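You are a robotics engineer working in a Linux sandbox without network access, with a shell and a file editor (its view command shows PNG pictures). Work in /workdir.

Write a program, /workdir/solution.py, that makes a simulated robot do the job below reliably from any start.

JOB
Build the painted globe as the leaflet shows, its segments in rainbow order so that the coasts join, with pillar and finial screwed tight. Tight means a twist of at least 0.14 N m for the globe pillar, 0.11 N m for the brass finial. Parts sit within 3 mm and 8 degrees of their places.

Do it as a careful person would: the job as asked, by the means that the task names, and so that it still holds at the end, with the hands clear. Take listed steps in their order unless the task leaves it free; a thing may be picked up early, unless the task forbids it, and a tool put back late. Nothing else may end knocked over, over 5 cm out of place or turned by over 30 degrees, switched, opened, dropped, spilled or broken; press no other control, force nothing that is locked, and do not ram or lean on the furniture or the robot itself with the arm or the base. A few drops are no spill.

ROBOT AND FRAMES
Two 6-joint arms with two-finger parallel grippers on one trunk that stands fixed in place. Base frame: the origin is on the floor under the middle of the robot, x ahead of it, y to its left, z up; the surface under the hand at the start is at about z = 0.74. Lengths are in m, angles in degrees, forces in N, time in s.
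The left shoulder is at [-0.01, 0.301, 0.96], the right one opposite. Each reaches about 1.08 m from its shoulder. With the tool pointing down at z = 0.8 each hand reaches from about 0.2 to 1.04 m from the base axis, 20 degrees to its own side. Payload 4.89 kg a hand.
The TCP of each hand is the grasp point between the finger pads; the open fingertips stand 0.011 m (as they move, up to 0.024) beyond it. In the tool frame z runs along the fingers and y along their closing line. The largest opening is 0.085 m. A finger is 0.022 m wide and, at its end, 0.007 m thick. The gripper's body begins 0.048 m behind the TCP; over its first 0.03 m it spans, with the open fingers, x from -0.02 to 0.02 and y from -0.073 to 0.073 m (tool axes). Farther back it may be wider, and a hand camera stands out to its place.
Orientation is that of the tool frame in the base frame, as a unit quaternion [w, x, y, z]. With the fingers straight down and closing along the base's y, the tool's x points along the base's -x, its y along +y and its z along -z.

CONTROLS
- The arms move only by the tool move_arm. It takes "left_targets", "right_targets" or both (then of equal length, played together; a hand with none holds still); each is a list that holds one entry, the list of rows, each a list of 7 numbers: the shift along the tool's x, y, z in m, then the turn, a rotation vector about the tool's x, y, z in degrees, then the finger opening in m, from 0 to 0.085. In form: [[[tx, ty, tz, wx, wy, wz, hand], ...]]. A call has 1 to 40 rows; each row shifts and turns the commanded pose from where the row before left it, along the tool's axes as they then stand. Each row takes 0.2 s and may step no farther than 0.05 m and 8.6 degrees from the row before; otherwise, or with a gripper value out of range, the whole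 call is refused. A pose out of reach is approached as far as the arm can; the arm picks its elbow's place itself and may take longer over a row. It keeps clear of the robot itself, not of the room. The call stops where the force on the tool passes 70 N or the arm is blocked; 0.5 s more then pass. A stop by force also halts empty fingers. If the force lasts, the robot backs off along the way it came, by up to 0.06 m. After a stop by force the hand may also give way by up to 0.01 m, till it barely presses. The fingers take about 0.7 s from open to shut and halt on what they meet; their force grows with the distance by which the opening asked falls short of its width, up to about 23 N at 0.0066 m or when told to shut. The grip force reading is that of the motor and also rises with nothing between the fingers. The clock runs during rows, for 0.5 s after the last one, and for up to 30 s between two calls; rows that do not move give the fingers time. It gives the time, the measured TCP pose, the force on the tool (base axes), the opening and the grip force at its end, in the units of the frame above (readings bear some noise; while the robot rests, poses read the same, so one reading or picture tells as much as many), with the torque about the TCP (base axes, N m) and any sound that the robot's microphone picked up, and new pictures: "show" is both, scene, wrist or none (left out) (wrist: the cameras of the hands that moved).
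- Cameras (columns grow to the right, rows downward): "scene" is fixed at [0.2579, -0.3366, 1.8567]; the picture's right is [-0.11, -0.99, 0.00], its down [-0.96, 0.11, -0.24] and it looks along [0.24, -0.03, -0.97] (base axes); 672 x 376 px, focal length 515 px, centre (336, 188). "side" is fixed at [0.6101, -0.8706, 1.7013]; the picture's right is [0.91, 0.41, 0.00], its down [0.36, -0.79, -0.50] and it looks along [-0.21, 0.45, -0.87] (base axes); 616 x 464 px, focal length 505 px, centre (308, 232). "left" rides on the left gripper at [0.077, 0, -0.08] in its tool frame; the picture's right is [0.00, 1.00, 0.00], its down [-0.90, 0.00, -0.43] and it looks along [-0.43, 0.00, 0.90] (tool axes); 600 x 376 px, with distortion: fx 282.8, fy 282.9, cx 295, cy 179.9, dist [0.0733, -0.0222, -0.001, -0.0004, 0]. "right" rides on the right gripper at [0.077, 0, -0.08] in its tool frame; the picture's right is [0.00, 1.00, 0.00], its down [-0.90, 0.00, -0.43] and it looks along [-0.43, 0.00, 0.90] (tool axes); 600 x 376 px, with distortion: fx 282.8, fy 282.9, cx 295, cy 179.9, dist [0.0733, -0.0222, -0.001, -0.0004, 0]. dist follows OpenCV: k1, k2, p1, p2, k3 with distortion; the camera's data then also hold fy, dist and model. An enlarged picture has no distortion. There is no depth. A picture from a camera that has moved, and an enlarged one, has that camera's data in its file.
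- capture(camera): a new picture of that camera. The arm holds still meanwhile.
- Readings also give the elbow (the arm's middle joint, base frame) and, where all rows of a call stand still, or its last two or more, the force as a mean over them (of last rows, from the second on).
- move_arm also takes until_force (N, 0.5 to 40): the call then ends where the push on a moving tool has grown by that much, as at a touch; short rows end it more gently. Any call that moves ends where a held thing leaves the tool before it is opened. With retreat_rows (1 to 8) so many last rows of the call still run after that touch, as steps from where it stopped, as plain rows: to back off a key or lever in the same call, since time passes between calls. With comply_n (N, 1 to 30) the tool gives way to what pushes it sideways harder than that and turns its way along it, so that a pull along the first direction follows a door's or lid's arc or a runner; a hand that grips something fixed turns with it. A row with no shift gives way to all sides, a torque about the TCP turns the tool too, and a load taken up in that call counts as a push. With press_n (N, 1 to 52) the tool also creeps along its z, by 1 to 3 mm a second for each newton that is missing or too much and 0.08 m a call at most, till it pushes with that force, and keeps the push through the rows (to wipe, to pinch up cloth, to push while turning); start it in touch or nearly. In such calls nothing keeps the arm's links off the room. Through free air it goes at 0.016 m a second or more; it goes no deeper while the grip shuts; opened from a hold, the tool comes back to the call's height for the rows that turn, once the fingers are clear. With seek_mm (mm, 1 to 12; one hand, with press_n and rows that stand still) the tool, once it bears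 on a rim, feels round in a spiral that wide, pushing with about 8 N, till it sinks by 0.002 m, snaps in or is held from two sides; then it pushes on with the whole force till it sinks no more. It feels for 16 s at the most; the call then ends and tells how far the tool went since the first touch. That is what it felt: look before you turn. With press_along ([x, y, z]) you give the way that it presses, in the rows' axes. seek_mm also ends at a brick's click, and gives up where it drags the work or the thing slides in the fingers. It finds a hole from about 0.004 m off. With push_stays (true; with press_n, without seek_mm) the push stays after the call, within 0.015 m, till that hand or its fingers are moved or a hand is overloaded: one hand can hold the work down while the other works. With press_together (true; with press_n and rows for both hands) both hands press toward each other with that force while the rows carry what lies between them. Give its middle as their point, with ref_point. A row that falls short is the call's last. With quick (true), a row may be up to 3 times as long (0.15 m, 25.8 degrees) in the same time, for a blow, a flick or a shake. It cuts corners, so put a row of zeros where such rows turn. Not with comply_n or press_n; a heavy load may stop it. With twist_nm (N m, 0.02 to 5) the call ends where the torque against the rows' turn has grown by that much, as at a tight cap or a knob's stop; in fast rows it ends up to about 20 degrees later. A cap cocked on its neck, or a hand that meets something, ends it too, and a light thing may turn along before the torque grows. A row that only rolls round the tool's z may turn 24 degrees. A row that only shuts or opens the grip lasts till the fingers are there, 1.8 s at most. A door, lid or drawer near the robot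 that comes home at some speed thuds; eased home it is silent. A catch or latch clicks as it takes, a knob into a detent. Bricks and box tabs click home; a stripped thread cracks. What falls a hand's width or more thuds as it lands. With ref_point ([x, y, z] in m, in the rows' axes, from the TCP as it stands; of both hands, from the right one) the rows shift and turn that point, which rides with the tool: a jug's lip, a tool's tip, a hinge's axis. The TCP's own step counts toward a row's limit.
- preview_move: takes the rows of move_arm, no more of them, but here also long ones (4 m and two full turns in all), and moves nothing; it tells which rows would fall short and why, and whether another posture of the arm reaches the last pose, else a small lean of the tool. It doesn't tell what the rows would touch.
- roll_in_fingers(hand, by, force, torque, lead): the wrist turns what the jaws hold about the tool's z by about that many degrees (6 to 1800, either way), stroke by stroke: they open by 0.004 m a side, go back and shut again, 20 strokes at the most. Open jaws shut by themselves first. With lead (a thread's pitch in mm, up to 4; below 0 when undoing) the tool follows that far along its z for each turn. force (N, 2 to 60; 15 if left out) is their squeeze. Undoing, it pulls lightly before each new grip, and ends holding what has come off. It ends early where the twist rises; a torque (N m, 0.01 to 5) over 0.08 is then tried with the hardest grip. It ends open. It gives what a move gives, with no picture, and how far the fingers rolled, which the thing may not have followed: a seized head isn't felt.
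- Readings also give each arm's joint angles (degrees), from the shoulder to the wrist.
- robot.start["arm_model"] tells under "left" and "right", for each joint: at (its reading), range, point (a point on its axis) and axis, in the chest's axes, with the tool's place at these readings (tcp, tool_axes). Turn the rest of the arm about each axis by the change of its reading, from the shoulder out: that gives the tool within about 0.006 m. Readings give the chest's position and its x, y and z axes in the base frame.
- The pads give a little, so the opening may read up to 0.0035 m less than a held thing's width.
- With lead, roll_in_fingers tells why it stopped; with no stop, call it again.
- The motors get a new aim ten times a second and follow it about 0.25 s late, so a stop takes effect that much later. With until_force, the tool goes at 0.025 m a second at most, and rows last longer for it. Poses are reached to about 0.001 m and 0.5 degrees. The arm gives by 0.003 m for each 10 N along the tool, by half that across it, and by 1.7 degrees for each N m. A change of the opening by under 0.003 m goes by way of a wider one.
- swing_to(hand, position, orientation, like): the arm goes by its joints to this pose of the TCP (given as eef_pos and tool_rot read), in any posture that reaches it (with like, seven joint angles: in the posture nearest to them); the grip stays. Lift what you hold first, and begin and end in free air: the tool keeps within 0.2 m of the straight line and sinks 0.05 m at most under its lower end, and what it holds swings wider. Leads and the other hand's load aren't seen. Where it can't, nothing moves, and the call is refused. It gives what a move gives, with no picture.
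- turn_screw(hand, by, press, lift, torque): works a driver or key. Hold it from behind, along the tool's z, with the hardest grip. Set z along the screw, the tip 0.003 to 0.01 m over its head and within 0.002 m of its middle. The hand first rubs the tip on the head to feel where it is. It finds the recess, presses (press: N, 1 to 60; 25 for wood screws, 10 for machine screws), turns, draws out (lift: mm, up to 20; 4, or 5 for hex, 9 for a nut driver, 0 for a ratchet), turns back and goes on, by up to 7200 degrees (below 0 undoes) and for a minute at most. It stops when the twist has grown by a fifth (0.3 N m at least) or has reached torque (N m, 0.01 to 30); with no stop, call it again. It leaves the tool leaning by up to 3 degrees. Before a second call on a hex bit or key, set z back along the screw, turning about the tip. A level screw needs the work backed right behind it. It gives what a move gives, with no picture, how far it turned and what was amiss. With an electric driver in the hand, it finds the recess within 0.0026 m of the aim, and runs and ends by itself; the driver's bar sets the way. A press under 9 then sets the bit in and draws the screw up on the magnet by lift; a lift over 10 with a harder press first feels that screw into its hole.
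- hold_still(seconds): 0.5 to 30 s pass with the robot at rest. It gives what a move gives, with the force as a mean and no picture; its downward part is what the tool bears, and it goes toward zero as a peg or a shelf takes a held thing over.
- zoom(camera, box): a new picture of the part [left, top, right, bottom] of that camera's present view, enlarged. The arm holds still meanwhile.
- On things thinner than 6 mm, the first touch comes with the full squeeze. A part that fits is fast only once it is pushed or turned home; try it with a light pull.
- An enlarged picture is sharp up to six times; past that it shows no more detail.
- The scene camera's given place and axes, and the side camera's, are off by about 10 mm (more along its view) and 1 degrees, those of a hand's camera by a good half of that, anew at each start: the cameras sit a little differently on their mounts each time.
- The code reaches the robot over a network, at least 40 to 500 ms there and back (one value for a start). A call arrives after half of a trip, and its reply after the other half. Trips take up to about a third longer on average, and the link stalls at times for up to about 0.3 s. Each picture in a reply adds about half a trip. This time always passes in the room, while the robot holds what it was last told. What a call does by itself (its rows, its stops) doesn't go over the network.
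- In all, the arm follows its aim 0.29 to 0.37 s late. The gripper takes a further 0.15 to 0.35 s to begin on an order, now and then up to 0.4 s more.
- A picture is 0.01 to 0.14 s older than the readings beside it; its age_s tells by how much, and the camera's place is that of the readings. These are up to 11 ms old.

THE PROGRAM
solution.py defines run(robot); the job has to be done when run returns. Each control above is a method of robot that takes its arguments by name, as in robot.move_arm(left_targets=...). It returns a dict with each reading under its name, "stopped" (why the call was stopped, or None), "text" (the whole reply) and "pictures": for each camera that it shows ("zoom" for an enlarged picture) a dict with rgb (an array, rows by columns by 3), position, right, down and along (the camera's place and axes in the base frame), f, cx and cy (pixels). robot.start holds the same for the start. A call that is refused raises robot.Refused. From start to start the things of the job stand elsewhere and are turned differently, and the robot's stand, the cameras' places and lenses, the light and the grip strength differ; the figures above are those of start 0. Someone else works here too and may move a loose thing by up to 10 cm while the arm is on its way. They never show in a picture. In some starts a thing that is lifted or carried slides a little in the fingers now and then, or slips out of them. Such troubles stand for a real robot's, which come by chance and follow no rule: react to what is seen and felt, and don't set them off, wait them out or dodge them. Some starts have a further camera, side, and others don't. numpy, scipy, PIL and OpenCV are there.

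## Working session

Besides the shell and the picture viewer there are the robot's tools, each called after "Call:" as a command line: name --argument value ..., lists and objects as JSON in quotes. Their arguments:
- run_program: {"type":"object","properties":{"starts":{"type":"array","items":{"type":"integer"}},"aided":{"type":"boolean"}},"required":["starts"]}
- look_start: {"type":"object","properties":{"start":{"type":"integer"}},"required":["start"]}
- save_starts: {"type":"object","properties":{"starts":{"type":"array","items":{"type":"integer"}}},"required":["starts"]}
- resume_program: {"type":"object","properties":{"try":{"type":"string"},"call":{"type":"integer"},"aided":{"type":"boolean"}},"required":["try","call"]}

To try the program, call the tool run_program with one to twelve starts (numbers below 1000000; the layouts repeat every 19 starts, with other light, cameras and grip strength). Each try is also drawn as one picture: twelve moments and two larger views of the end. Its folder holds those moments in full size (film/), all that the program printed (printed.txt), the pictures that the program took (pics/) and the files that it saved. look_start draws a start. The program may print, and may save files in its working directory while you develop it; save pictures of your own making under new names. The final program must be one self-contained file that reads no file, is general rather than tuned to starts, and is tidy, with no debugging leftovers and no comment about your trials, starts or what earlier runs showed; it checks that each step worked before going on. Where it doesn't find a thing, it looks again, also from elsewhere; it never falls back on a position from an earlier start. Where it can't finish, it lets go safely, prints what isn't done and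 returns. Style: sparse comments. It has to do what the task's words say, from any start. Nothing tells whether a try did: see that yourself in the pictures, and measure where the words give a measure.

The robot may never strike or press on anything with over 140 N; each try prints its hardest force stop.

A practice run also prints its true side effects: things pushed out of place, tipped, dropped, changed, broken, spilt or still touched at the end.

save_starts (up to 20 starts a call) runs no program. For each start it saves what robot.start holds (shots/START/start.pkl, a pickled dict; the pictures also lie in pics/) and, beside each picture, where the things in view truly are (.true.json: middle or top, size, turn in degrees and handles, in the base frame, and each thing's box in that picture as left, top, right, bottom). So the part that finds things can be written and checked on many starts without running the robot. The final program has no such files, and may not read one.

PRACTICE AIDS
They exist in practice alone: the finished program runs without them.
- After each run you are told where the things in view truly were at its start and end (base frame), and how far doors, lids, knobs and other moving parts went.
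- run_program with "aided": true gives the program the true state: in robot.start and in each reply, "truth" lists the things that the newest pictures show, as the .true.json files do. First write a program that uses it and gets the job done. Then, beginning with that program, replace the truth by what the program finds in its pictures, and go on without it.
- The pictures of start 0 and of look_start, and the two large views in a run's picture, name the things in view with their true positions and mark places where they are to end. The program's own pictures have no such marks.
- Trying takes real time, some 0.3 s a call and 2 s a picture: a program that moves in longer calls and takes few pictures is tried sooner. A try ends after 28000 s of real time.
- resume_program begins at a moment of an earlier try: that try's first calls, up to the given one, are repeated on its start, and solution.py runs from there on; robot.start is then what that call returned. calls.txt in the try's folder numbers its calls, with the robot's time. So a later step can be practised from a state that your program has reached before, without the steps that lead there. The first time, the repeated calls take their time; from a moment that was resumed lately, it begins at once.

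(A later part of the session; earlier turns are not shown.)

```bash
cd /workdir && cat src/g_arm.py src/h_plan.py
```

```text
# ---------------------------------------------------------------- the arm

class Arm:
    """One arm. Rows are steps from the pose last asked for, so that pose is kept as the aim."""
    UPPER, FORE, SIDESTEP, WRIST, HAND = 0.425, 0.392, 0.134, 0.1, 0.242
    SHELF_SIDE, ELBOW_ROOM, LEAST_SWING = np.array([-0.6, -0.8, 0]), 0.107, -62
    # For each newton: how far a pressing tool creeps in a row, and how far the arm gives.
    CREEP, GIVE = 0.37 * MM, 0.3 * MM

    def __init__(self, robot, side):
        self.robot, self.side, self.reply = robot, side, robot.start
        self.base = np.array(robot.start["chest position"]) + robot.start["arm_model"][side]["point"][0]
        self.mount, self.light, self.bias, self.opening = Pose(), np.ones(3), np.zeros(3), WIDE
        self.bias = self.picture().tool.p - self.pose.p
        self.aim, self.doubt = self.pose, 0.0

    def reading(self, name):
        return np.array(self.reply[f"{self.side}_{name}"], float)

    @property
    def pose(self):
        w, x, y, z = self.reading("tool_rot")
        return Pose(self.reading("eef_pos") + self.bias, Rotation.from_quat([x, y, z, w]).as_matrix())

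    @property
    def width(self):
        return float(self.reading("gripper_width"))

    @property
    def roll(self):
        return self.reading("joint angles")[-1]

    def picture(self, points=None, margin=0.0):
        """The hand camera's whole view, or the part of it that shows the points."""
        box = np.array([0, 0, *PICTURE])
        if points is not None:
            points = np.vstack([points + shift for shift in margin * np.vstack([np.eye(3), -np.eye(3)])])
            q = (self.pose @ CAMERA @ self.mount).local(points)
            at = LENS_CENTRE + FOCAL * q[:, :2] / np.maximum(q[:, 2:], 0.02)
            low = np.clip(at.min(axis=0) - 6, 0, PICTURE - 60)
            box = np.r_[low, np.clip(at.max(axis=0) + 6, low + 60, PICTURE)]
        reply = self.robot.zoom(camera=self.side, box=[int(edge) for edge in box])
        return View(reply["pictures"]["zoom"], self.mount, self.light, self.width)

    def posture(self, tool, margin=1.0):
        """The turns that set the tool's axes and the places of the joints; None if out of reach."""
        wrist = tool.p - self.HAND * tool.R[:, 2] - self.base
        if np.hypot(*wrist[:2]) < 0.213 + 7 * MM * margin:
            return None
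        swing = heading(wrist) - np.degrees(np.arcsin(self.SIDESTEP / np.hypot(*wrist[:2])))
        plane = Pose(self.base, rot_z(swing))
        x, y, z = tool.R.T @ plane.R
        link = unit(np.array([-z[2], 0, z[0]]))
        bend = wrist @ plane.R - self.WRIST * link
        span = np.hypot(bend[0], bend[2])
        roll = np.degrees(np.arctan2(link @ y, -link @ x))
        if min(span - 0.128, 0.812 - span, bend[0] - 0.043) < 7 * MM * margin:
            return None
        rise = np.arctan2(bend[2], bend[0]) + np.arccos(
            (self.UPPER ** 2 + span ** 2 - self.FORE ** 2) / (2 * self.UPPER * span))
        elbow = self.UPPER * np.array([np.cos(rise), 0, np.sin(rise)])
        turns = np.array([swing, np.degrees(np.arctan2(-link[2], link[0])), np.degrees(np.arcsin(z[1])), roll])
        if (min(swing - self.LEAST_SWING, 70 - abs(turns[2]), 175 - abs(roll)) < 1.5 * margin
                or self.ELBOW_ROOM - plane.R @ elbow @ self.SHELF_SIDE < 7 * MM * margin):
            return None
        return turns, plane([elbow, bend * [1, 0, 1], bend, bend + self.WRIST * link])

    def path(self, start, end, bow=0.0):
        """A way, straight or bowed to the side, on which the wrist turns within its range; None if out of reach."""
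        a, b = self.posture(start, 0), self.posture(end, 0)
        if not (a and b):
            return None
        count = int(max(np.hypot(np.linalg.norm(end.p - start.p), 3 * bow) / 0.03, np.abs(b[0] - a[0]).max() / 7.5)) + 1
        way, aside = [], bow * unit(np.cross(UP, end.p - start.p))
        for share in np.arange(1, count + 1) / count:
            swing, pitch, lean, roll = a[0] + share * (b[0] - a[0])
            way.append(Pose(start.p + share * (end.p - start.p) + np.sin(np.pi * share) * aside,
                            rot_z(swing) @ rot_y(pitch) @ rot_x(lean) @ rot_y(180) @ rot_z(roll)))
        postures = [a] + [self.posture(tool, 0) for tool in way]
        return way if all(postures) and np.abs(np.diff([turns for turns, _ in postures], axis=0)).max() < 25 else None

    def rows(self, way, step, twist):
        """The arm lags behind its rows, so it is given time at each corner."""
        rows, last = [], np.zeros(6)
        for start, end in zip([self.aim, *way], way):
            change = start.inv() @ end
            turned = turn_of(change.R)
            count = int(max(np.linalg.norm(change.p) / step, np.linalg.norm(turned) / twist) - 1e-6) + 1
            pace = np.r_[end.p - start.p, start.R @ turned * 3 * MM] / count
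            if np.linalg.norm(last) > 2 * MM and unit(last) @ unit(pace) < 0.8:
                rows += [np.zeros(6)] * 3
            rows += [[*(change.p @ turn(turned * k / count) / count), *(turned / count)] for k in range(count)]
            last = pace
        return rows

    def targets(self, rows):
        return {f"{self.side}_targets": [[[*map(float, row), float(self.opening)] for row in rows]]}

    def can_follow(self, way):
        """Whether the robot itself finds the way in reach and clear of its own body."""
        rows = list(filter(any, self.rows(way[::-1][::len(way) // 38 + 1][::-1], 4, 180))) or [np.zeros(6)]
        try:
            t = self.robot.preview_move(**self.targets(rows))["text"]  # DBG
            if "short" in t: note('PREVIEW', len(rows), t[:200], self.aim.p, way[-1].p)  # DBG
            return "short" not in t  # DBG
            return "short" not in self.robot.preview_move(**self.targets(rows))["text"]
        except self.robot.Refused:
            return False

    def move(self, *way, step=0.04, twist=8, **options):
        """Goes through the poses; gives the reason if the robot stopped on the way."""
        rows = self.rows(way, step, twist)
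        for first in range(0, len(rows), 40):
            self.reply = self.robot.move_arm(**self.targets(rows[first:first + 40]), **options)
            if self.reply["stopped"]: note('STOP', self.reply["stopped"][:100], self.reading('contact_force'), self.pose.p)  # DBG
            if self.reply["stopped"]:
                self.aim, self.doubt = self.pose, 4.0
                return self.reply["stopped"]
        self.aim = way[-1]
        miss = self.aim.inv() @ self.pose
        if np.linalg.norm(miss.p) > 0.015 or np.linalg.norm(turn_of(miss.R)) > 4:
            self.aim, self.doubt = self.pose, 4.0
            return "the arm fell short"
        shift, turned = np.linalg.norm(np.reshape(rows, (-1, 2, 3)), axis=2).sum(axis=0)
        self.doubt += (shift / 0.15) ** 2 + 0.02
        if shift > MM and np.linalg.norm(self.reading("contact_force")) < 2.8:
            self.doubt /= self.doubt + 1
            self.aim = self.aim @ Pose(self.doubt * miss.p, turn(min(turned / 200, 0.15) * turn_of(miss.R)))
        return None

    def press(self, depth, force):
        """Creeps down by about the depth; says whether the tool bears on something with that force."""
        rows = [np.zeros(6)] * min(int(depth / (force * self.CREEP)) + 2, 40)
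        before = self.pose
        self.reply = self.robot.move_arm(**self.targets(rows), press_n=force, press_along=(-UP @ self.aim.R).tolist())
        push = max(self.reading("contact_force")[2], 0)
        self.aim = self.aim.shifted(UP * (self.pose.p[2] - before.p[2] - self.GIVE * push))
        if self.reply["stopped"]:
            self.aim, self.doubt = self.pose, 4.0
        return push > 0.65 * force

    def grip(self, opening):
        self.opening = opening
        self.move(self.aim)

    def twist_about(self, point):
        return (self.reading("wrist_torque") + np.cross(self.pose.p - point, self.reading("contact_force")))[2]

    def mean_force(self):  # DBG
        return self.reading("mean force" if f"{self.side}_mean force" in self.reply else "contact_force")  # DBG


# ---------------------------------------------------------------- planning

class Grasp:
    """The tool's pose in a part's frame; the fingertips stand shift along its x beside the handle's axis."""
    GAP = 2 * MM

    def __init__(self, shape, azimuth, lean, shift, level, play):
        radius, low, high = shape.handle
        self.opening, self.lean = round(2 * radius + play, 4), lean
        tip = Pose(rot_z(azimuth) @ [shift, 0, level + self.GAP + 11 * MM * abs(np.sin(np.radians(lean)))],
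                   tool_down(azimuth, lean))
        self.pose = tip.backed(finger_reach(2 * radius))
        x, _, z = tip.local(np.arange(low, high - MM, MM / 2)[:, None] * UP).T
        self.contact = np.sum((np.abs(x) < 9.5 * MM) & (z < -MM) & (z > -37 * MM)) * MM / 2
        self.hover = max(0.035, shape.height - level + 0.01)
        self.cost = max(0, 11 - self.contact / MM) + 3 * (play < 10 * MM)


class Planner:
    OVERHEAD, CARRY = 0.32, 0.122

    def __init__(self, arm, room):
        self.arm, self.room = arm, room

    def clearance(self, tool, opening, without=(), load=None):
        """How far the arm, the hand and the load (points in the tool frame) keep from everything."""
        posture = self.arm.posture(tool)
        if not posture:
            return -1.0
        centres, radii = hand_shell(opening)
        links, load = along(posture[1], 0.03)[0], np.empty((0, 3)) if load is None else load
        centres = np.vstack([tool(centres), links, tool(load)])
        radii = np.r_[radii, np.full(len(links), 0.066), np.zeros(len(load))]
        return (np.minimum(self.room.distance(centres, without, within=0.1), self.room.above_clutter(centres)) - radii).min()

    def can_enter(self, tool, opening, without=()):
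        way = [tool, tool.backed(0.015)] + [tool.backed(0.035).shifted(UP * z) for z in (0, 0.03, 0.06, 0.1)]
        return all(map(self.arm.posture, way)) and all(self.clearance(pose, opening, without) > 0 for pose in way)

    def raised(self, tool, z):
        heights = np.arange(z, tool.p[2], -0.015)
        return next((tool.at_height(h) for h in heights if self.arm.posture(tool.at_height(h + 3 * MM))), tool)

    def routes(self, start, goal, opening, load=None, without=()):
        """Ways up, across and down that clear everything, the lowest first."""
        lowest = hand_shell(opening)[0] if load is None else np.vstack([hand_shell(opening)[0], load])
        for height in self.room.table + self.CARRY + np.arange(0 if load is not None else 0.02, 0.22, 0.03):
            a, b = (self.raised(tool, height - (lowest @ tool.R[2]).min()) for tool in (start, goal))
            for bow in (0, 0.05, -0.05, 0.1, -0.1, 0.16, -0.16):
                way = self.arm.path(a, b, bow)
                if not way or bow and not all(self.room.top[self.room.cells(tool.p)] for tool in way):
                    continue
                if all(self.clearance(tool, opening, without, load) > 8 * MM for tool in way):
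                    yield [a, *way, goal]

    def viewpoints(self, points, without, taken):
        """Poses overhead from which the camera sees the points, from directions well apart from the views taken."""
        target, options = (points.min(axis=0) + points.max(axis=0)) / 2, []
        z = max(self.room.table + self.OVERHEAD, points[:, 2].max() + 0.13)
        points = points[::len(points) // 30 + 1]
        for azimuth, lean in itertools.product(range(0, 360, 30), (32, 22, 10)):
            sight = rot_z(azimuth) @ rot_y(lean) @ UP
            eye = target + sight * (z - CAMERA.p[2] - target[2]) / sight[2]
            seen = np.mean(self.room.in_sight(eye, points) & unhidden(points, eye, self.room.bodies(*without)))
            for yaw in range(0, 360, 30):
                tool = Pose(eye, tool_down(yaw, 6)) @ Pose(-CAMERA.p)
                q = (tool @ CAMERA).local(points)
                at, posture = LENS_CENTRE + FOCAL * q[:, :2] / q[:, 2:], self.arm.posture(tool)
                if posture and posture[0][0] > Arm.LEAST_SWING + 7 and self.arm.posture(tool.shifted(UP * 0.01)):
                    framed = np.mean(((at > 12) & (at < (585, 235))).all(axis=1))
                    options.append((tool, sight, posture[0][3], seen * framed))

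        def merit(option):
            tool, sight, roll, seen = option
            apart = min([np.linalg.norm(sight - unit(view.pose.p - target)) for view in taken] or [1.5 - sight[2]])
            return 2 * seen + apart - np.linalg.norm(tool.p - self.arm.aim.p) / 2 - abs(roll - self.arm.roll) / 800

        while options:
            best = max(options, key=merit)[0]
            yield best
            options = [option for option in options if np.linalg.norm(option[0].p - best.p) > 0.05]

    def grasp_to_fit(self, name, seat):
        """A grasp from above that suits both the part's present place and its seat."""
        shape, pose = SHAPES[name], self.room.parts[name]
        if pose.tilt > 40:
            return None
        level = max(shape.handle[1], shape.handle[2] - 40 * MM)
        sides = [(0, 6.5 * MM), (180, -6.5 * MM)] if shape is SEGMENT else [(a, 0) for a in range(0, 360, 20)]
        options = []
        for (azimuth, shift), play in itertools.product(sides, (14 * MM, 5 * MM)):
            grasp = Grasp(shape, azimuth, 0, shift, level, play)
            ends = [pose @ grasp.pose, seat @ grasp.pose][:2 if shape is SEGMENT else 1]
            if all(map(self.arm.posture, ends)) and self.can_enter(ends[0], grasp.opening):
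                rolls = [self.arm.posture(tool)[0][3] for tool in ends]
                cramped = 1 - min(self.clearance(ends[0], grasp.opening, [name]) / 0.01, 1)
                strain = np.abs(rolls).max() / 180
                options.append((grasp.cost + 2 * cramped + strain + 9 * strain ** 12 + np.ptp(rolls) / 180, grasp))
        return min(options, key=lambda option: option[0])[1] if options else None

    def free_spots(self, name):
        """Places on the bare table with room for the part, the best first."""
        room = self.room
        free = room.bare & (room.distance(room.ground + UP * 0.015, [name], table=False) > 5 * MM)
        space = ndimage.distance_transform_edt(free) * room.CELL
        reach = np.linalg.norm((room.ground - self.arm.base)[..., :2], axis=-1)
        away = np.linalg.norm(room.ground - room.parts.get(name, self.arm.aim).p, axis=-1)
        merit = np.minimum(space, 0.07) - 0.04 * away - 0.2 * np.maximum(np.abs(reach - 0.55) - 0.1, 0)
        merit -= 0.4 * np.maximum(0.22 - np.linalg.norm(room.ground - room.parts["foot"].p, axis=-1), 0)
        merit[space < (0.06 if name in ("south", "north") else 0.038)] = -1
        spots = []
        while len(spots) < 12 and merit.max() > -1:
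            spots.append(room.ground.reshape(-1, 3)[merit.argmax()])
            merit[np.linalg.norm(room.ground - spots[-1], axis=-1) < 0.04] = -1
        return spots

    def resting(self, shape, spot, R):
        return Pose(spot - R @ shape.middle, R).at_height(self.room.table - (shape.hull @ R[2]).min())

    def place_to_stand(self, name, grip, opening, spots):
        """Where a part can be stood upright by the tool at the pose grip in its frame."""
        options = []
        for (rank, spot), yaw in itertools.product(enumerate(spots), range(0, 360, 20)):
            place = self.resting(SHAPES[name], spot, rot_z(yaw))
            if posture := self.arm.posture(place @ grip):
                options.append((rank + abs(posture[0][2]) / 25 + (posture[0][3] / 130) ** 4, place))
        for _, place in sorted(options, key=lambda option: option[0]):
            if self.can_enter(place @ grip, opening, [name]):
                yield place

    def place_to_lie(self, name, grip, opening, spots, R):
        """Where a lying part can be laid with its handle toward the arm."""
        for off, spot in itertools.product((0, 30, -30, 60, -60, 100, -100), spots):
            place = self.resting(SHAPES[name], spot, rot_z(heading(self.arm.base - spot) + off - heading(R[:, 2])) @ R)
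            body = place(SHAPES[name].hull)
            if (self.room.bare[self.room.cells(body)].all() and self.room.distance(body, [name], False).min() > 8 * MM
                    and self.can_enter((place @ grip).shifted(UP * 2 * MM), opening, [name])):
                yield place

    def regrasps(self, name):
        """Grasps and places to stand the part up in the open, then those to lay it where that is easier."""
        shape, pose, spots = SHAPES[name], self.room.parts[name], self.free_spots(name)
        levels = np.arange(max(shape.handle[1], shape.handle[2] - 25 * MM), shape.handle[1] - MM, -25 * MM)
        level_closing = heading(pose.R[2]) + np.array([0, 10, -10, 22, -22])
        azimuths = np.r_[level_closing, level_closing + 180] if pose.tilt > 20 else np.arange(0, 360, 30)
        grasps = [Grasp(shape, *choice) for choice in itertools.product(
            azimuths, range(-110, 111, 10), np.arange(-9, 10, 3) * MM, levels, (14 * MM, 6 * MM))]
        grasps = [grasp for grasp in grasps if grasp.contact > 5.5 * MM and (pose @ grasp.pose).tilt > 120]
        grasps.sort(key=lambda g: g.cost + (g.lean / 30) ** 2 + ((180 - (pose @ g.pose).tilt) / 30) ** 2)
        usable = {}
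        for grasp in grasps:
            key = tuple(grasp.pose.R.round(2).flat)
            if key not in usable and self.can_enter(pose @ grasp.pose, grasp.opening):
                usable[key] = grasp
                if abs(grasp.lean) <= 70:
                    for place in itertools.islice(self.place_to_stand(name, grasp.pose, grasp.opening, spots), 4):
                        yield grasp, place
        for grasp in usable.values():
            for place in itertools.islice(self.place_to_lie(name, grasp.pose, grasp.opening, spots, pose.R), 4):
                yield grasp, place

    def collar_grips(self, sweep, without=()):
        """Slanting grips on the pillar's collar that can turn clockwise by the sweep, the roomiest first."""
        pillar, options = self.room.parts["pillar"], []
        for yaw, lean in itertools.product(range(0, 360, 8), (-60, 42)):
            tool = Pose(pillar(UP * 38.5 * MM), tool_down(yaw, lean)).backed(0.01)
            turned = [tool.turned(rot_z(-angle), pillar.p) for angle in np.linspace(0, sweep, 3)]
            if all(map(self.arm.path, turned, turned[1:])):
                space = min(self.clearance(pose, 0.056, ["foot", "pillar", *without]) for pose in turned)
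                lean_of_wrist = max(abs(self.arm.posture(pose)[0][2]) for pose in turned)
                if space > 0:
                    options.append((lean_of_wrist / 90 - min(space, 0.02) / 0.01, turned))
        for _, turned in sorted(options, key=lambda option: option[0]):
            if all(self.can_enter(pose, 0.056, without) for pose in turned):
                yield turned[0]
```

```bash
cd /workdir && sed -n 1,330p src/m_build.py
```

```text
# ---------------------------------------------------------------- looking

class Lookout:
    """Keeps the room's map and the globe's pose up to date with the right hand's camera."""
    # Camera place (x, y), heading and lean of a sweep over the table within reach.
    SWEEP = [(0.38, -0.6, 0, 20), (0.38, -0.4, 0, 20), (0.36, -0.18, 0, 20), (0.36, 0.04, 0, 20), (0.37, 0.23, 0, 24),
             (0.46, 0.12, 10, 34), (0.44, 0.2, -80, 10), (0.64, 0.1, -90, 14), (0.44, -0.08, -80, 14),
             (0.7, -0.24, -90, 14), (0.44, -0.44, -80, 14), (0.7, -0.62, -20, 10), (0.72, -0.76, 110, 14),
             (0.44, -0.68, 70, 14), (0.66, -0.44, 125, 14), (0.46, -0.28, 60, 16), (0.7, -0.08, 100, 14),
             (0.6, -0.05, 170, 15)]
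    LOOSE = ("north", *RAINBOW, "south", "pillar", "finial")
    SURE = 0.45

    def __init__(self, robot):
        self.arm = Arm(robot, "right")
        self.room = self.plan = self.globe = None
        self.placed = ["foot"]
        self.held, self.in_hand = None, Pose()
        self.started = None
        self.sweeps, self.levelled = 0, False

    def check_hold(self):
        if self.held and self.arm.width < SHAPES[self.held].handle[0]:
            name, self.held = self.held, None
            raise Trouble(f"{name} slipped out of the fingers")

    def go(self, *way, **options):
        stopped = self.arm.move(*way, **options)
        self.check_hold()
        if stopped and "left the tool" in stopped:
            stopped = self.arm.move(*way, **options)
        if stopped and not options.keys() & {"until_force", "twist_nm"}:
            raise Trouble(stopped)
        return stopped

    def travel(self, goal):
        """Goes there over everything else; says whether there was a way."""
        load = self.in_hand(SHAPES[self.held].hull) if self.held else None
        opening = round(max(self.arm.width, self.arm.opening), 3)
        for way in itertools.islice(self.plan.routes(self.arm.aim, goal, opening, load), 4):
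            if self.arm.can_follow(way):
                self.go(*way, step=0.03 if self.held else 0.045)
                return True
        note('no route', goal.p)  # DBG
        return False

    def close_ups(self, points, without):
        self.arm.opening, views = WIDE, []
        for tool in itertools.islice(self.plan.viewpoints(points, without, views), 10):
            if self.travel(tool):
                views.append(self.arm.picture(points, 0.012))
            if len(views) == 3:
                break
        return views

    def sweep(self, table):
        arm, views = self.arm, []
        arm.opening = WIDE
        shift, swivel = [(0, 0), (0.03, 20), (0.015, -20)][self.sweeps % 3]
        self.sweeps += 1
        for x, y, yaw, lean in self.SWEEP:
            eye = [x + shift * np.sign(0.55 - x), y - shift * np.sign(y + 0.25), table + 0.45]
            tool = Pose(eye, tool_down(yaw + swivel, 15 - lean)) @ Pose(-CAMERA.p)
            way = next(filter(None, (arm.path(arm.aim, tool, bow) for bow in (0, 0.06, -0.06))), None)
            if way:
                self.go(*way, step=0.045)
                views.append(arm.picture())
        return views

    def survey(self):
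        """Maps the table and finds every part that isn't in the globe yet."""
        first = self.room is None
        table, before = (0.74, {}) if first else (self.room.table, self.room.parts)
        views = self.sweep(table)
        mount, points = calibrate(views)
        if first:
            self.arm.mount = mount
            self.arm.light = light_colour(views, plane_grid((0.35, -0.65), (0.7, 0.2), 0.01, table))
            for view in views:
                view.adjust(self.arm.mount, self.arm.light)
        if self.globe:
            points = points[np.linalg.norm((points - self.globe.p)[:, :2], axis=1) > 0.09]
        leaflets = LEAFLET.find(views, points, table)
        leaflets += [old for old in ([] if first else self.room.leaflets)
                     if all(np.linalg.norm(old.p - new.p) > 0.2 for new in leaflets)]
        self.room = Room(table, views, leaflets)
        self.plan = Planner(self.arm, self.room)
        note('survey', len(views), len(points), mount.p * 1000, turn_of(mount.R))  # DBG
        if self.started:
            self.room.parts[self.started] = before[self.started]
        self.find_globe(views)
        doubtful = {}
        for name in [name for name in self.LOOSE if name not in self.room.parts]:
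            finder = Finder(name, self.room, views)
            found = [finder.sharpen(before[name])] if name in before else []
            if not found or found[0][1] < 0.6:
                found = sorted(found + finder.search(), key=lambda candidate: -candidate[1])
            if found and found[0][1] > 0.35:
                self.room.parts[name] = found[0][0]
            if not found or found[0][1] < 0.6 or name == "finial":
                doubtful[name] = found
            note(' ', name, [(p.p.round(3).tolist(), round(p.tilt), round(float(q), 2)) for p, q in found[:2]])  # DBG
        for name, found in doubtful.items():
            self.choose(name, found)
        self.room.map_ground(views)

    def choose(self, name, found):
        """Looks closely at each likely place of a part and keeps the best."""
        shape, visited, best = SHAPES[name], [], (None, self.SURE)
        for pose, score in found:
            middle = pose(shape.middle)
            if len(visited) > 2 or best[1] > 0.6 or any(np.linalg.norm(middle - other) < 0.03 for other in visited):
                continue
            visited.append(middle)
            finder = Finder(name, self.room, self.close_ups(pose(shape.hull), [name]))
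            results = [finder.sharpen(pose), *finder.search(middle - 0.08, middle + 0.08)]
            note('  choose', name, [(p.p.round(3).tolist(), round(p.tilt), round(float(q), 2)) for p, q in results[:3]])  # DBG
            best = max([best, *results], key=lambda candidate: candidate[1])
        self.room.parts.pop(name, None)
        if best[0]:
            self.room.parts[name] = best[0]

    def fit_globe(self, guess, views, others=(), reach=6 * MM):
        group = Group([(SHAPES[name], SEATS[name]) for name in self.placed])
        slack = [5, 5, 0 if self.levelled else 2, 0, 0, 8 * ("south" in self.placed)]
        return fit_edges(group, guess, views, slack, others=[*self.room.bodies(*self.placed), *others], reach=reach)

    def set_globe(self, pose):
        if self.started:
            self.room.parts[self.started] = pose @ self.globe.inv() @ self.room.parts[self.started]
        self.globe = pose
        self.room.parts.update({name: pose @ SEATS[name] for name in self.placed})

    def find_globe(self, views):
        fits = [self.fit_globe(self.globe, views)] if self.globe else []
        if not fits or fits[0][1] < 0.65:
            feet = Finder("foot", self.room, views).search()[:3]
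            yaws = range(0, 360 if "red" in self.placed else 45 if "south" in self.placed else 1, 15)
            for foot, _ in feet:
                turned = [Pose(foot.p, rot_z(yaw)) for yaw in yaws]
                turned.sort(key=lambda pose: -self.colours_agree(pose, views))
                fits += [self.fit_globe(pose, views) for pose in turned[:3]]
        if not fits or max(support for _, support in fits) < 0.5:
            raise Trouble("the foot was not found")
        self.set_globe(max(fits, key=lambda fit: fit[1])[0])

    def colours_agree(self, globe, views):
        seats = [(name, globe @ SEATS[name]) for name in RAINBOW if name in self.placed]
        return sum(Finder(name, self.room, views).likeness(seat.R[None], seat.p[None])[0] for name, seat in seats)

    def globe_points(self):
        names = self.placed + [self.started] * bool(self.started)
        return np.vstack([self.room.parts[name](SHAPES[name].hull) for name in names])

    def look_at_globe(self):
        views = self.close_ups(self.globe_points(), [self.started, *self.placed])
        pose, support = self.fit_globe(self.globe, views, reach=10 * MM)
        note('globe', (pose.p - self.globe.p) * 1000, round(wrap(pose.yaw - self.globe.yaw), 1), round(support, 2), pose.p * 1000, round(pose.yaw, 1))  # DBG
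        if support < 0.5:
            raise Trouble("the globe is not where it was")
        self.set_globe(pose)
        return views

    def level(self):
        """Touches the foot's stud, to make the heights that the camera sees agree with those of the fingers."""
        arm, stud = self.arm, self.globe(UP * (FOOT.height + finger_reach(0)))
        arm.opening = 0.0
        facing = heading(-arm.aim.R[:, 0])
        tools = (Pose(stud + UP * 8 * MM, tool_down(facing + yaw)) for yaw in range(0, 360, 30))
        if not (any(self.plan.can_enter(tool, 0.0) and self.travel(tool) for tool in tools) and arm.press(0.016, 3)):
            raise Trouble("the foot's stud is not where it was seen")
        error = UP * (arm.pose.p[2] - stud[2])
        note('level', error[2] * 1000, (self.globe.p + error) * 1000, arm.reading('contact_force'))  # DBG
        self.go(arm.aim.shifted(UP * 0.1))
        if abs(error[2]) > 6 * MM:
            raise Trouble("the fingers missed the foot's stud")
        arm.mount = CAMERA.inv() @ Pose(-error) @ CAMERA @ arm.mount
        self.room.parts = {name: pose.shifted(error) for name, pose in self.room.parts.items()}
        self.set_globe(self.globe.shifted(error))
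        self.room.table, self.levelled = self.globe.p[2], True

    def inspect(self, views):
        """Measures the part last left on the globe; says whether it sits in its place."""
        name = self.started
        shape, seat, finder = SHAPES[name], self.globe @ SEATS[name], Finder(name, self.room, views)
        guesses = [self.room.parts[name]] + [seat.shifted(UP * z) for z in (0, 5 * MM, 9 * MM)]
        pose, support = max((finder.fit(guess, 5 * MM) for guess in guesses), key=lambda fit: fit[1])
        off = seat.inv() @ pose
        note('inspect', name, off.p * 1000, turn_of(off.R), round(support, 2)); check(self, name, pose)  # DBG
        if support < 0.5:
            self.started = None
            raise Trouble(f"{name} is not on the globe")
        self.room.parts[name] = pose
        return np.linalg.norm(off(shape.middle) - shape.middle) < 2.4 * MM and off.tilt < 4

    def locate(self, name):
        if name not in self.room.parts:
            raise Trouble(f"{name} was not found")
        shape, pose = SHAPES[name], self.room.parts[name]
        finder = Finder(name, self.room, self.close_ups(pose(shape.hull), [name]))
        found = [finder.sharpen(pose)]
        if found[0][1] < 0.62:
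            found += finder.search(pose(shape.middle) - 0.08, pose(shape.middle) + 0.08)
        pose, score = max(found, key=lambda candidate: candidate[1])
        note('locate', name, len(finder.views), round(score, 2), pose.p * 1000, round(pose.tilt, 1)); check(self, name, pose)  # DBG
        if score < self.SURE or len(finder.views) < 2:
            raise Trouble(f"{name} is not where it was")
        self.room.parts[name] = Pose(pose.p, rot_z(pose.yaw)) if pose.tilt < 2.5 else pose


# ---------------------------------------------------------------- handling

class Handler(Lookout):
    """Picks parts up and sets them down."""

    def pick(self, name, grasp):
        arm, shape, guess = self.arm, SHAPES[name], self.room.parts[name]
        arm.opening = grasp.opening
        if not self.travel((guess @ grasp.pose).backed(grasp.hover)):
            raise Trouble(f"there is no way to {name}")
        slack = [1.2, 1.2, 0.4, *[0.5 * (guess.tilt > 1)] * 2, 1.5]
        pose, support = fit_edges(shape, guess, [arm.picture(guess(shape.hull))], slack,
                                  others=self.room.bodies(name), reach=4 * MM)
        note('hover', name, (pose.p - guess.p) * 1000, round(support, 2), 'lean', grasp.lean, 'contact', round(grasp.contact, 4), grasp.opening)  # DBG
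        if support < 0.45:
            raise Trouble(f"{name} has been moved")
        tool = pose @ grasp.pose
        way = [tool.backed(distance) for distance in (grasp.hover - 5 * MM, 9 * MM, 5 * MM, 2 * MM, 0)]
        if self.go(*way, step=5 * MM, until_force=7):
            if np.linalg.norm(arm.pose.p - tool.p) > 3 * MM:
                self.go(tool.backed(grasp.hover), step=0.01)
                raise Trouble(f"the fingers met something at {name}")
            self.go(arm.aim.backed(MM))
        arm.grip(0)
        note('grip', arm.width, arm.reading('contact_force'), (arm.pose.p - tool.p) * 1000)  # DBG
        if abs(arm.width - 2 * shape.handle[0]) > 3.5 * MM:
            arm.grip(grasp.opening)
            self.go(tool.backed(0.035), step=0.01)
            raise Trouble(f"the fingers missed {name}")
        self.held, self.in_hand = name, grasp.pose.inv().shifted(-tool.local(arm.pose.p) * [1, 0, 1])
        self.started = None if self.started == name else self.started
        del self.room.parts[name]
        self.go(tool.shifted(UP * 0.02), step=5 * MM)

    def look_in_hand(self):
        """Measures how the part sits between the fingers."""
        shape = SHAPES[self.held]
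        view = self.arm.picture((self.arm.pose @ self.in_hand)(shape.hull), 8 * MM)
        pads, best = view.tool @ Pose(UP * 0.017), (view.tool @ self.in_hand, 0.0)
        slack = [2.5, 0.4, 5, 0.7, 4, 4]
        for drop, swing in ((0, 0), (4, 0), (0, 8), (0, -8), (8, 0), (2, 18), (2, -18), (16, 0)):
            guess = pads @ Pose(UP * drop * MM, rot_y(swing)) @ pads.inv() @ view.tool @ self.in_hand
            fit = fit_edges(shape, guess, [view], slack, pads)
            best = max(best, fit, key=lambda found: found[1])
            if best[1] > 0.78:
                break
        best = fit_edges(shape, best[0], [view], slack, pads, reach=2 * MM)
        d = pads.inv() @ best[0] @ self.in_hand.inv() @ view.tool.inv() @ pads; note('in hand', self.held, d.p * 1000, turn_of(d.R), round(best[1], 2), (drop, swing)); check(self, self.held, best[0])  # DBG
        if best[1] < 0.45:
            raise Trouble(f"{self.held} sits badly in the fingers")
        self.in_hand = view.tool.inv() @ best[0]

    def tool_for(self, place):
        """The tool pose that brings the held part there."""
        return place @ self.in_hand.inv()

    def height(self):
        return (self.arm.pose @ self.in_hand).p[2]

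    def lower(self, z, force):
        """Lowers the held part gently until it rests, at about that height; gives how far it stays above."""
        for _ in range(3):
            if self.arm.press(max(self.height() - z, 0) + 2.5 * MM, force):
                break
        left = self.height() - z
        self.arm.press(MM, 1)
        self.check_hold()
        return left

    def let_go(self, play):
        name, self.held = self.held, None
        self.room.parts[name] = self.arm.pose @ self.in_hand
        self.arm.grip(round(2 * SHAPES[name].handle[0] + play, 4))

    def put_down(self, place, play=12 * MM):
        if not self.travel(self.tool_for(place.shifted(UP * 0.03))):
            raise Trouble(f"there is no way to set {self.held} down")
        self.look_in_hand()
        self.go(self.tool_for(place.shifted(UP * 0.02)), self.tool_for(place.shifted(UP * 5 * MM)), step=5 * MM, twist=3)
        self.lower(place.p[2], 2.5)
        note('put down', self.arm.reading('contact_force'), (self.height() - place.p[2]) * 1000)  # DBG
        self.let_go(play)
        self.go(self.arm.aim.shifted(UP * MM), self.arm.aim.shifted(UP * 3 * MM).backed(0.035), step=8 * MM)

    def shift_part(self, name):
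        """Stands a part up where it is easy to take, or brings it nearer to that."""
        pose = self.room.parts[name]
        for grasp, place in self.plan.regrasps(name):
            start, end = pose @ grasp.pose, place @ grasp.pose
            load = grasp.pose.inv()(SHAPES[name].hull)
            there = next(self.plan.routes(self.arm.aim, start.backed(0.035), grasp.opening), None)
            across = there and next(self.plan.routes(start, end, grasp.opening, load, [name]), None)
            if across and self.arm.can_follow([*there, start, *across, end.backed(0.045)]):
                note('shift', name, 'tool tilt', round(180 - start.tilt), round(180 - end.tilt), place.p, round(place.tilt), self.arm.posture(start)[0], self.arm.posture(end)[0])  # DBG
                self.pick(name, grasp)
                return self.put_down(place, grasp.opening - 2 * SHAPES[name].handle[0])
        raise Trouble(f"{name} cannot be taken where it lies")

    def fetch(self, name):
        for _ in range(4):
            self.locate(name)
            grasp = self.plan.grasp_to_fit(name, self.globe @ SEATS[name])
            if grasp:
                return self.pick(name, grasp)
            self.shift_part(name)
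        raise Trouble(f"{name} could not be stood up")

    def empty_hand(self):
        name, spots = self.held, self.plan.free_spots(self.held)
        opening, grip = round(self.arm.width + 12 * MM, 3), self.in_hand.inv()
        places = itertools.chain(self.plan.place_to_stand(name, grip, opening, spots),
                                 self.plan.place_to_lie(name, grip, opening, spots, (self.arm.pose @ self.in_hand).R))
        for place in itertools.islice(places, 12):
            if self.travel(self.tool_for(place.shifted(UP * 0.03))):
                self.lower(place.p[2], 2.5)
                self.let_go(12 * MM)
                return self.go(self.arm.aim.backed(0.035), step=8 * MM)
        raise Trouble(f"there is no room to set {name} down")

    def stand_clear(self):
```

```bash
cd /workdir && sed -n 330,600p src/m_build.py; cat src/y_dbg.py tools/build.sh tools/lg.sh tools/sub.py
```

```text
    def stand_clear(self):
        if self.held:
            self.empty_hand()
        self.go(self.plan.raised(self.arm.aim, self.room.table + 0.36), step=0.02)


# ---------------------------------------------------------------- building

class Builder(Handler):
    # How far each part sinks over its stud, rod or key, and how much of that is thread.
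    ENTRY = dict(pillar=(12 * MM, 6 * MM), south=(160 * MM, 0), north=(53 * MM, 0), finial=(10 * MM, 6 * MM),
                 **dict.fromkeys(RAINBOW, (9 * MM, 0)))
    NUDGES = np.array([(0, 0, 0), (0, 0, 0), (1.2, 0, 0), (-1.2, 0, 0), (0, 1.2, 0), (0, -1.2, 0)]) * MM

    def bring(self, seat, shift, **options):
        """Moves the held part's bottom to this shift from its seat, without turning the tool."""
        lever = self.arm.pose.R @ self.in_hand.p
        return self.go(Pose(seat(shift) - lever, self.arm.aim.R), **options)

    def line_up(self, seat, shift):
        """Measures the globe and the held part once more, and sets the part upright at the shift from its seat."""
        self.look_in_hand()
        view = self.arm.picture(self.globe_points())
        pose, support = self.fit_globe(self.globe, [view], [(SHAPES[self.held], view.tool @ self.in_hand)], 3 * MM)
        note('line up', (pose.p - self.globe.p) * 1000, round(wrap(pose.yaw - self.globe.yaw), 1), round(support, 2))  # DBG
        moved = np.linalg.norm((pose @ seat).p - (self.globe @ seat).p)
        if support < 0.45 or moved > 5 * MM:
            raise Trouble("the globe has been moved")
        self.set_globe(self.globe.toward(pose, 0.5 if moved < 1.2 * MM else 1))
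        tool = self.tool_for(self.globe @ seat @ Pose(shift))
        if tool.tilt < 168 or not self.arm.posture(tool, 0):
            raise Trouble(f"{self.held} hangs askew")
        if np.linalg.norm(turn_of(self.arm.pose.R.T @ tool.R)) > 0.7:
            self.go(tool, tool, step=5 * MM, twist=2)
        return self.globe @ seat

    def settle(self, seat, shift):
        """Poses are reached with some scatter, so this comes down again until the part is well centred."""
        for _ in range(6):
            tool = Pose(seat(shift) - self.arm.pose.R @ self.in_hand.p, self.arm.aim.R)
            self.go(tool.shifted(UP * MM), tool, step=3 * MM)
            if np.linalg.norm((self.arm.pose.p - tool.p)[:2]) < 0.45 * MM:
                break

    def sink(self, seat, nudge):
        """Lowers the held part over its stud, rod or key; says whether it went in."""
        entry, thread = self.ENTRY[self.held]
        self.settle(seat, nudge + UP * (entry + 3 * MM))
        f = self.arm.mean_force() @ seat.R  # DBG
        if entry > 0.03 and not self.arm.press(0.019, 4):
            self.go(self.arm.aim.shifted(UP * (seat.p[2] + 6 * MM - self.height())), step=4 * MM, until_force=9)
        left = self.lower(seat.p[2] + thread, 4)
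        note('sink', round((left + thread) * 1000, 1), f, self.arm.mean_force() @ seat.R, seat.local((self.arm.pose @ self.in_hand).p)[:2] * 1000)  # DBG
        return left < 2 * MM

    def insert(self, seat_in_globe, near):
        """Goes in from the shift near, and again a little aside where the part catches."""
        gate = np.array([near[0] / 6, 0, self.ENTRY[self.held][0] + 4 * MM])
        for nudge in self.NUDGES:
            seat = self.line_up(seat_in_globe, near)
            if not self.bring(seat, gate, step=5 * MM, until_force=5) and self.sink(seat, nudge + [gate[0] / 16, 0, 0]):
                self.started = self.held
                return
            self.go(self.arm.aim.shifted(UP * max(seat(gate)[2] - self.height(), 0)), step=5 * MM)
            self.bring(seat, near, step=5 * MM)
        raise Trouble(f"{self.held} does not go into its place")

    def set_segment(self, name):
        seat = self.globe @ SEATS[name]
        lift = self.room.table + Planner.CARRY - seat.p[2]
        near = [0.03, 0, lift]
        if self.travel(self.tool_for(seat @ Pose([0.1, 0, lift]))):
            self.go(self.tool_for(seat @ Pose(near)), step=0.015)
        elif not self.travel(self.tool_for(seat @ Pose(near))):
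            raise Trouble("there is no way to the globe")
        self.insert(SEATS[name], near)
        self.let_go(4.5 * MM)
        self.go(self.arm.aim.shifted(UP * 0.02), step=5 * MM)
        self.go(self.arm.aim.shifted(UP * 0.06), step=0.02)

    def set_on_axis(self, name):
        arm, near = self.arm, UP * (self.ENTRY[name][0] + 0.018)
        part = arm.aim @ self.in_hand
        seat = Pose(self.globe(SEATS[name].p), rot_z(part.yaw + arm.roll - np.clip(arm.roll, -90, 90)))
        aside = (part.p - seat.p) * [1, 1, 0]
        if name != "pillar" and np.linalg.norm(aside) > 0.22:
            self.travel(self.tool_for(seat.shifted(0.16 * unit(aside)).at_height(self.room.table + Planner.CARRY)))
        if not self.travel(self.tool_for(seat.shifted(near))):
            raise Trouble("there is no way to the globe")
        self.insert(self.globe.inv() @ seat, near)
        self.let_go(12 * MM)

    def centre_on(self, name, roll):
        """Puts the open fingers round a part on its thread; gives how far it still has to go down."""
        shape, view = SHAPES[name], self.arm.picture(self.globe_points())
        globe, support = self.fit_globe(self.globe, [view])
        seat = globe @ SEATS[name]
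        pose, upright = fit_edges(shape, seat.at_height(self.room.parts[name].p[2]), [view], [0.3, 0.3, 3, 0, 0, 0],
                                  others=self.room.bodies(name), reach=3 * MM)
        note('thread', name, round((pose.p[2] - seat.p[2]) * 1000, 1), round(support, 2), round(upright, 2), (self.arm.pose.p - globe.p)[:2] * 1000, (pose.p - globe.p)[:2] * 1000); check(self, name, pose)  # DBG
        if min(support, upright) < 0.45:
            raise Trouble(f"{name} is not on its thread")
        self.set_globe(globe)
        self.room.parts[name] = pose
        self.go(self.grip_from_above(name), step=5 * MM)
        self.roll(roll - self.arm.roll)
        return pose.p[2] - seat.p[2]

    def grip_from_above(self, name):
        shape = SHAPES[name]
        grasp = Grasp(shape, heading(-self.arm.aim.R[:, 0]), 0, 0, max(shape.handle[1], shape.handle[2] - 40 * MM), 0)
        return Pose(self.room.parts[name].p) @ grasp.pose

    def roll(self, angle, pitch=0.0, twist=22, **options):
        way = [self.arm.aim @ Pose(UP * pitch * a / 360, rot_z(a)) for a in np.linspace(0, angle, 4)[1:]]
        return self.go(*way, twist=twist, **options)

    def spin_down(self, name, pitch, squeeze):
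        """Turns a part down its thread, stroke by stroke, until it bears."""
        width, lefts, bears = 2 * SHAPES[name].handle[0], [np.inf] * 2, False
        self.arm.opening = round(width + 12 * MM, 4)
        if np.linalg.norm(self.arm.aim.p - self.grip_from_above(name).p) > 0.02:
            above = self.grip_from_above(name).backed(0.06)
            if not any(self.travel(above @ Pose(R=rot_z(angle))) for angle in (0, 90, -90)):
                raise Trouble(f"there is no way to {name}")
        for _ in range(14):
            lefts.append(self.centre_on(name, -162))
            if lefts[-1] < 2.5 * MM and bears or max(lefts[-3:]) < 0.3 * MM:
                return
            self.arm.grip(width - squeeze)
            bears = self.roll(324, pitch, twist=18, twist_nm=0.05)
            note('  stroke', self.arm.reading('wrist_torque'), self.arm.reading('contact_force'), self.arm.width, self.arm.reading('finger_force'))  # DBG
            self.arm.grip(round(width + 12 * MM, 4))
        raise Trouble(f"{name} does not screw down")

    def turn_tight(self, sweep, step, wanted):
        """Turns the gripped part clockwise, step by step, until the tool feels the wanted twist at rest."""
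        arm, axis = self.arm, self.globe.p
        for _ in range(int(sweep / step)):
            self.go(arm.aim.turned(rot_z(-step), axis), twist=1.5)
            twists = [arm.twist_about(axis)]
            while len(twists) < 4 and np.mean(twists) > wanted - 0.02:
                self.go(arm.aim)
                twists.append(arm.twist_about(axis))
            note('  twist', np.array(twists), arm.width, arm.mean_force())  # DBG
            if np.mean(twists) > wanted:
                return True
        return False

    def make_room_at_collar(self):
        """Moves the part that keeps the hand from the pillar's collar."""
        tall = [name for name in self.room.parts if name in (*RAINBOW, "south")]
        tall.sort(key=lambda name: np.linalg.norm(self.room.parts[name].p - self.globe.p))
        name = next((name for name in tall if any(self.plan.collar_grips(16, [name]))), tall[0])
        self.locate(name)
        self.shift_part(name)

    def screw_pillar(self):
        """The rod is too thin to carry the twist, so the last turn is made by the wooden collar."""
        arm = self.arm
        for _ in range(5):
            self.spin_down("pillar", 1.25 * MM, 8 * MM)
            self.stand_clear()
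            self.look_at_globe()
            self.room.parts["pillar"], arm.opening = self.globe @ SEATS["pillar"], 0.056
            grips = ((tool, sweep) for sweep in (32, 16) for tool in self.plan.collar_grips(sweep))
            tool, sweep = next((grip for grip in grips if self.travel(grip[0].backed(0.035))), (None, 0))
            note('collar', tool and round(tool.tilt), sweep)  # DBG
            if not tool:
                self.make_room_at_collar()
                continue
            tight = False
            if not self.go(tool, step=5 * MM, until_force=8):
                arm.grip(0)
                self.go(arm.aim.shifted(UP * -1.5 * MM))
                tight = self.turn_tight(sweep, 4, 0.18)
                arm.grip(0.056)
            self.go(arm.aim.backed(0.035), step=0.01)
            if tight:
                return
            self.stand_clear()
        raise Trouble("the pillar does not get tight")

    def screw_finial(self):
        self.spin_down("finial", MM, 2.5 * MM)
        self.centre_on("finial", -60)
        self.arm.grip(0)
        tight = self.turn_tight(150, 2.5, 0.15)
        self.arm.grip(0.036)
        if not tight:
            raise Trouble("the finial does not get tight")

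    def add(self, name):
        screw = {"pillar": self.screw_pillar, "finial": self.screw_finial}.get(name)
        if not (self.started == name and (self.inspect(self.look_at_globe()) or screw)):
            if self.started:
                self.take_back(name)
            else:
                self.free(name)
                self.fetch(name)
            (self.set_segment if name in RAINBOW else self.set_on_axis)(name)
        if screw:
            screw()
        self.stand_clear()
        views = self.look_at_globe()
        if not self.inspect(views):
            raise Trouble(f"{name} does not sit in its place")
        self.placed.append(name)
        self.started = None
        if name == "south":
            # The rainbow starts on the key that leaves the last gap facing the robot.
            self.globe = Pose(self.globe.p, rot_z(225 + wrap(self.room.parts[name].yaw, 45)))
        self.set_globe(self.fit_globe(self.globe, views, reach=3 * MM)[0])

    def take_back(self, name):
        grasp = self.plan.grasp_to_fit(name, self.globe @ SEATS[name])
        if not grasp:
            raise Trouble(f"{name} cannot be taken off the globe again")
        self.pick(name, grasp)

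    def free(self, name):
        """Stands up any part that leans on this one."""
        for other, pose in list(self.room.parts.items()):
            if other != name and name in self.room.parts and pose.tilt > 10:
                if SHAPES[name].distance(self.room.parts[name].local(pose(SHAPES[other].skin[0]))).min() < 4 * MM:
                    self.locate(other)
                    self.shift_part(other)

    def missing(self):
        return [name for name in SEATS if name not in self.placed]

    def build(self):
        setbacks, mapped = [], False
        while self.missing() and setbacks.count(self.missing()[0]) < 5:
            try:
                if not mapped:
                    if self.room:
                        self.stand_clear()
                    self.survey()
                    self.look_at_globe()
                    if not self.levelled:
                        self.level()
                    mapped = True
                self.add(self.missing()[0])
            except (Trouble, self.arm.robot.Refused) as trouble:
                print(f"Looking again: {trouble}")
                setbacks.append(self.missing()[0])
                if len(setbacks) >= LIMIT: return  # DBG
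                mapped = False


def run(robot):
    left = Arm(robot, "left")
    left.move(left.aim.at_height(1.12), Pose([0.38, 0.52, 1.15], left.aim.R))
    builder = Builder(robot)
    builder.arm.move(builder.arm.aim.at_height(1.06), Pose([0.46, -0.55, 1.11], builder.arm.aim.R))
    builder.build()
    try:
        if builder.room:
            builder.stand_clear()
    except (Trouble, robot.Refused) as trouble:
        print(trouble)
    print(f"Not done: {', '.join(builder.missing())}" if builder.missing() else "The globe is built.")


import time, pickle
np.set_printoptions(suppress=True, linewidth=200, precision=2)
LIMIT = 3
_R = {}
_NM = {'weighted globe foot': 'foot', 'globe pillar': 'pillar', 'south cap': 'south', 'north cap': 'north', 'brass finial': 'finial', **{c + ' globe segment': c for c in RAINBOW}}
def note(*a): print(f"[{_R.get('n', 0)} {_R.get('t', 0):.0f}s]", *a)
def check(b, name, pose):
    t = _R.get('T', {}).get(name)
    if t: print('      vs truth', ((pose(SHAPES[name].middle) - t['centre']) * 1000).round(1), 'yaw', round(wrap(pose.yaw - t['yaw'], SHAPES[name].period or .01), 1), 'tilt', round(pose.tilt, 1), t['tilt'], t['foot_top_z'])
class _Spy:
    def __init__(s, r): s.r = r; s.start = r.start; s.Refused = r.Refused
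    def __getattr__(s, k):
        def f(**kw):
            o = getattr(s.r, k)(**kw); _R['n'] = _R.get('n', 0) + 1; _R['t'] = o.get('clock', _R.get('t', 0))
            if k == 'zoom': _R['T'] = {_NM.get(t['name']): t for t in o.get('truth') or []}
            snd = [f"{a}: {o[a]}" for a in o if 'sound' in a or 'heard' in a]
            if snd: note('SOUND', snd)
            return o
        return f
_run = run
def run(robot):
    import contextlib, traceback
    with open('log.txt', 'w', buffering=1) as f, contextlib.redirect_stdout(f):
        try: _run(_Spy(robot))
        except Exception: traceback.print_exc(file=f); print('CRASH')
    print(''.join(l[:110].rstrip() + '\n' for l in open('log.txt') if l.startswith(('Looking', 'Not done', 'The globe', 'CRASH'))))
#!/bin/bash
cd /workdir
if [ "$1" = final ]; then cat src/[a-w]_*.py | grep -v '# DBG$' > solution.py; else cat src/[a-w]_*.py src/y_dbg.py "$@" > solution.py; fi
python -c "import ast;ast.parse(open('solution.py').read())" && wc -l solution.py
#!/bin/bash
grep -v -E '^\[[0-9]+ [0-9]+s\]   (choose )?[a-z]+ \[\(' runs/$1/log.txt | cut -c1-${2:-200}
def sub(f,*pairs):
    s=open(f).read()
    for a,b in pairs:
        assert a in s,a
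        s=s.replace(a,b)
    open(f,'w').write(s)
def between(f,a,b,new):
    s=open(f).read(); i=s.index(a); j=s.index(b,i); open(f,'w').write(s[:i]+new+s[j:])
```

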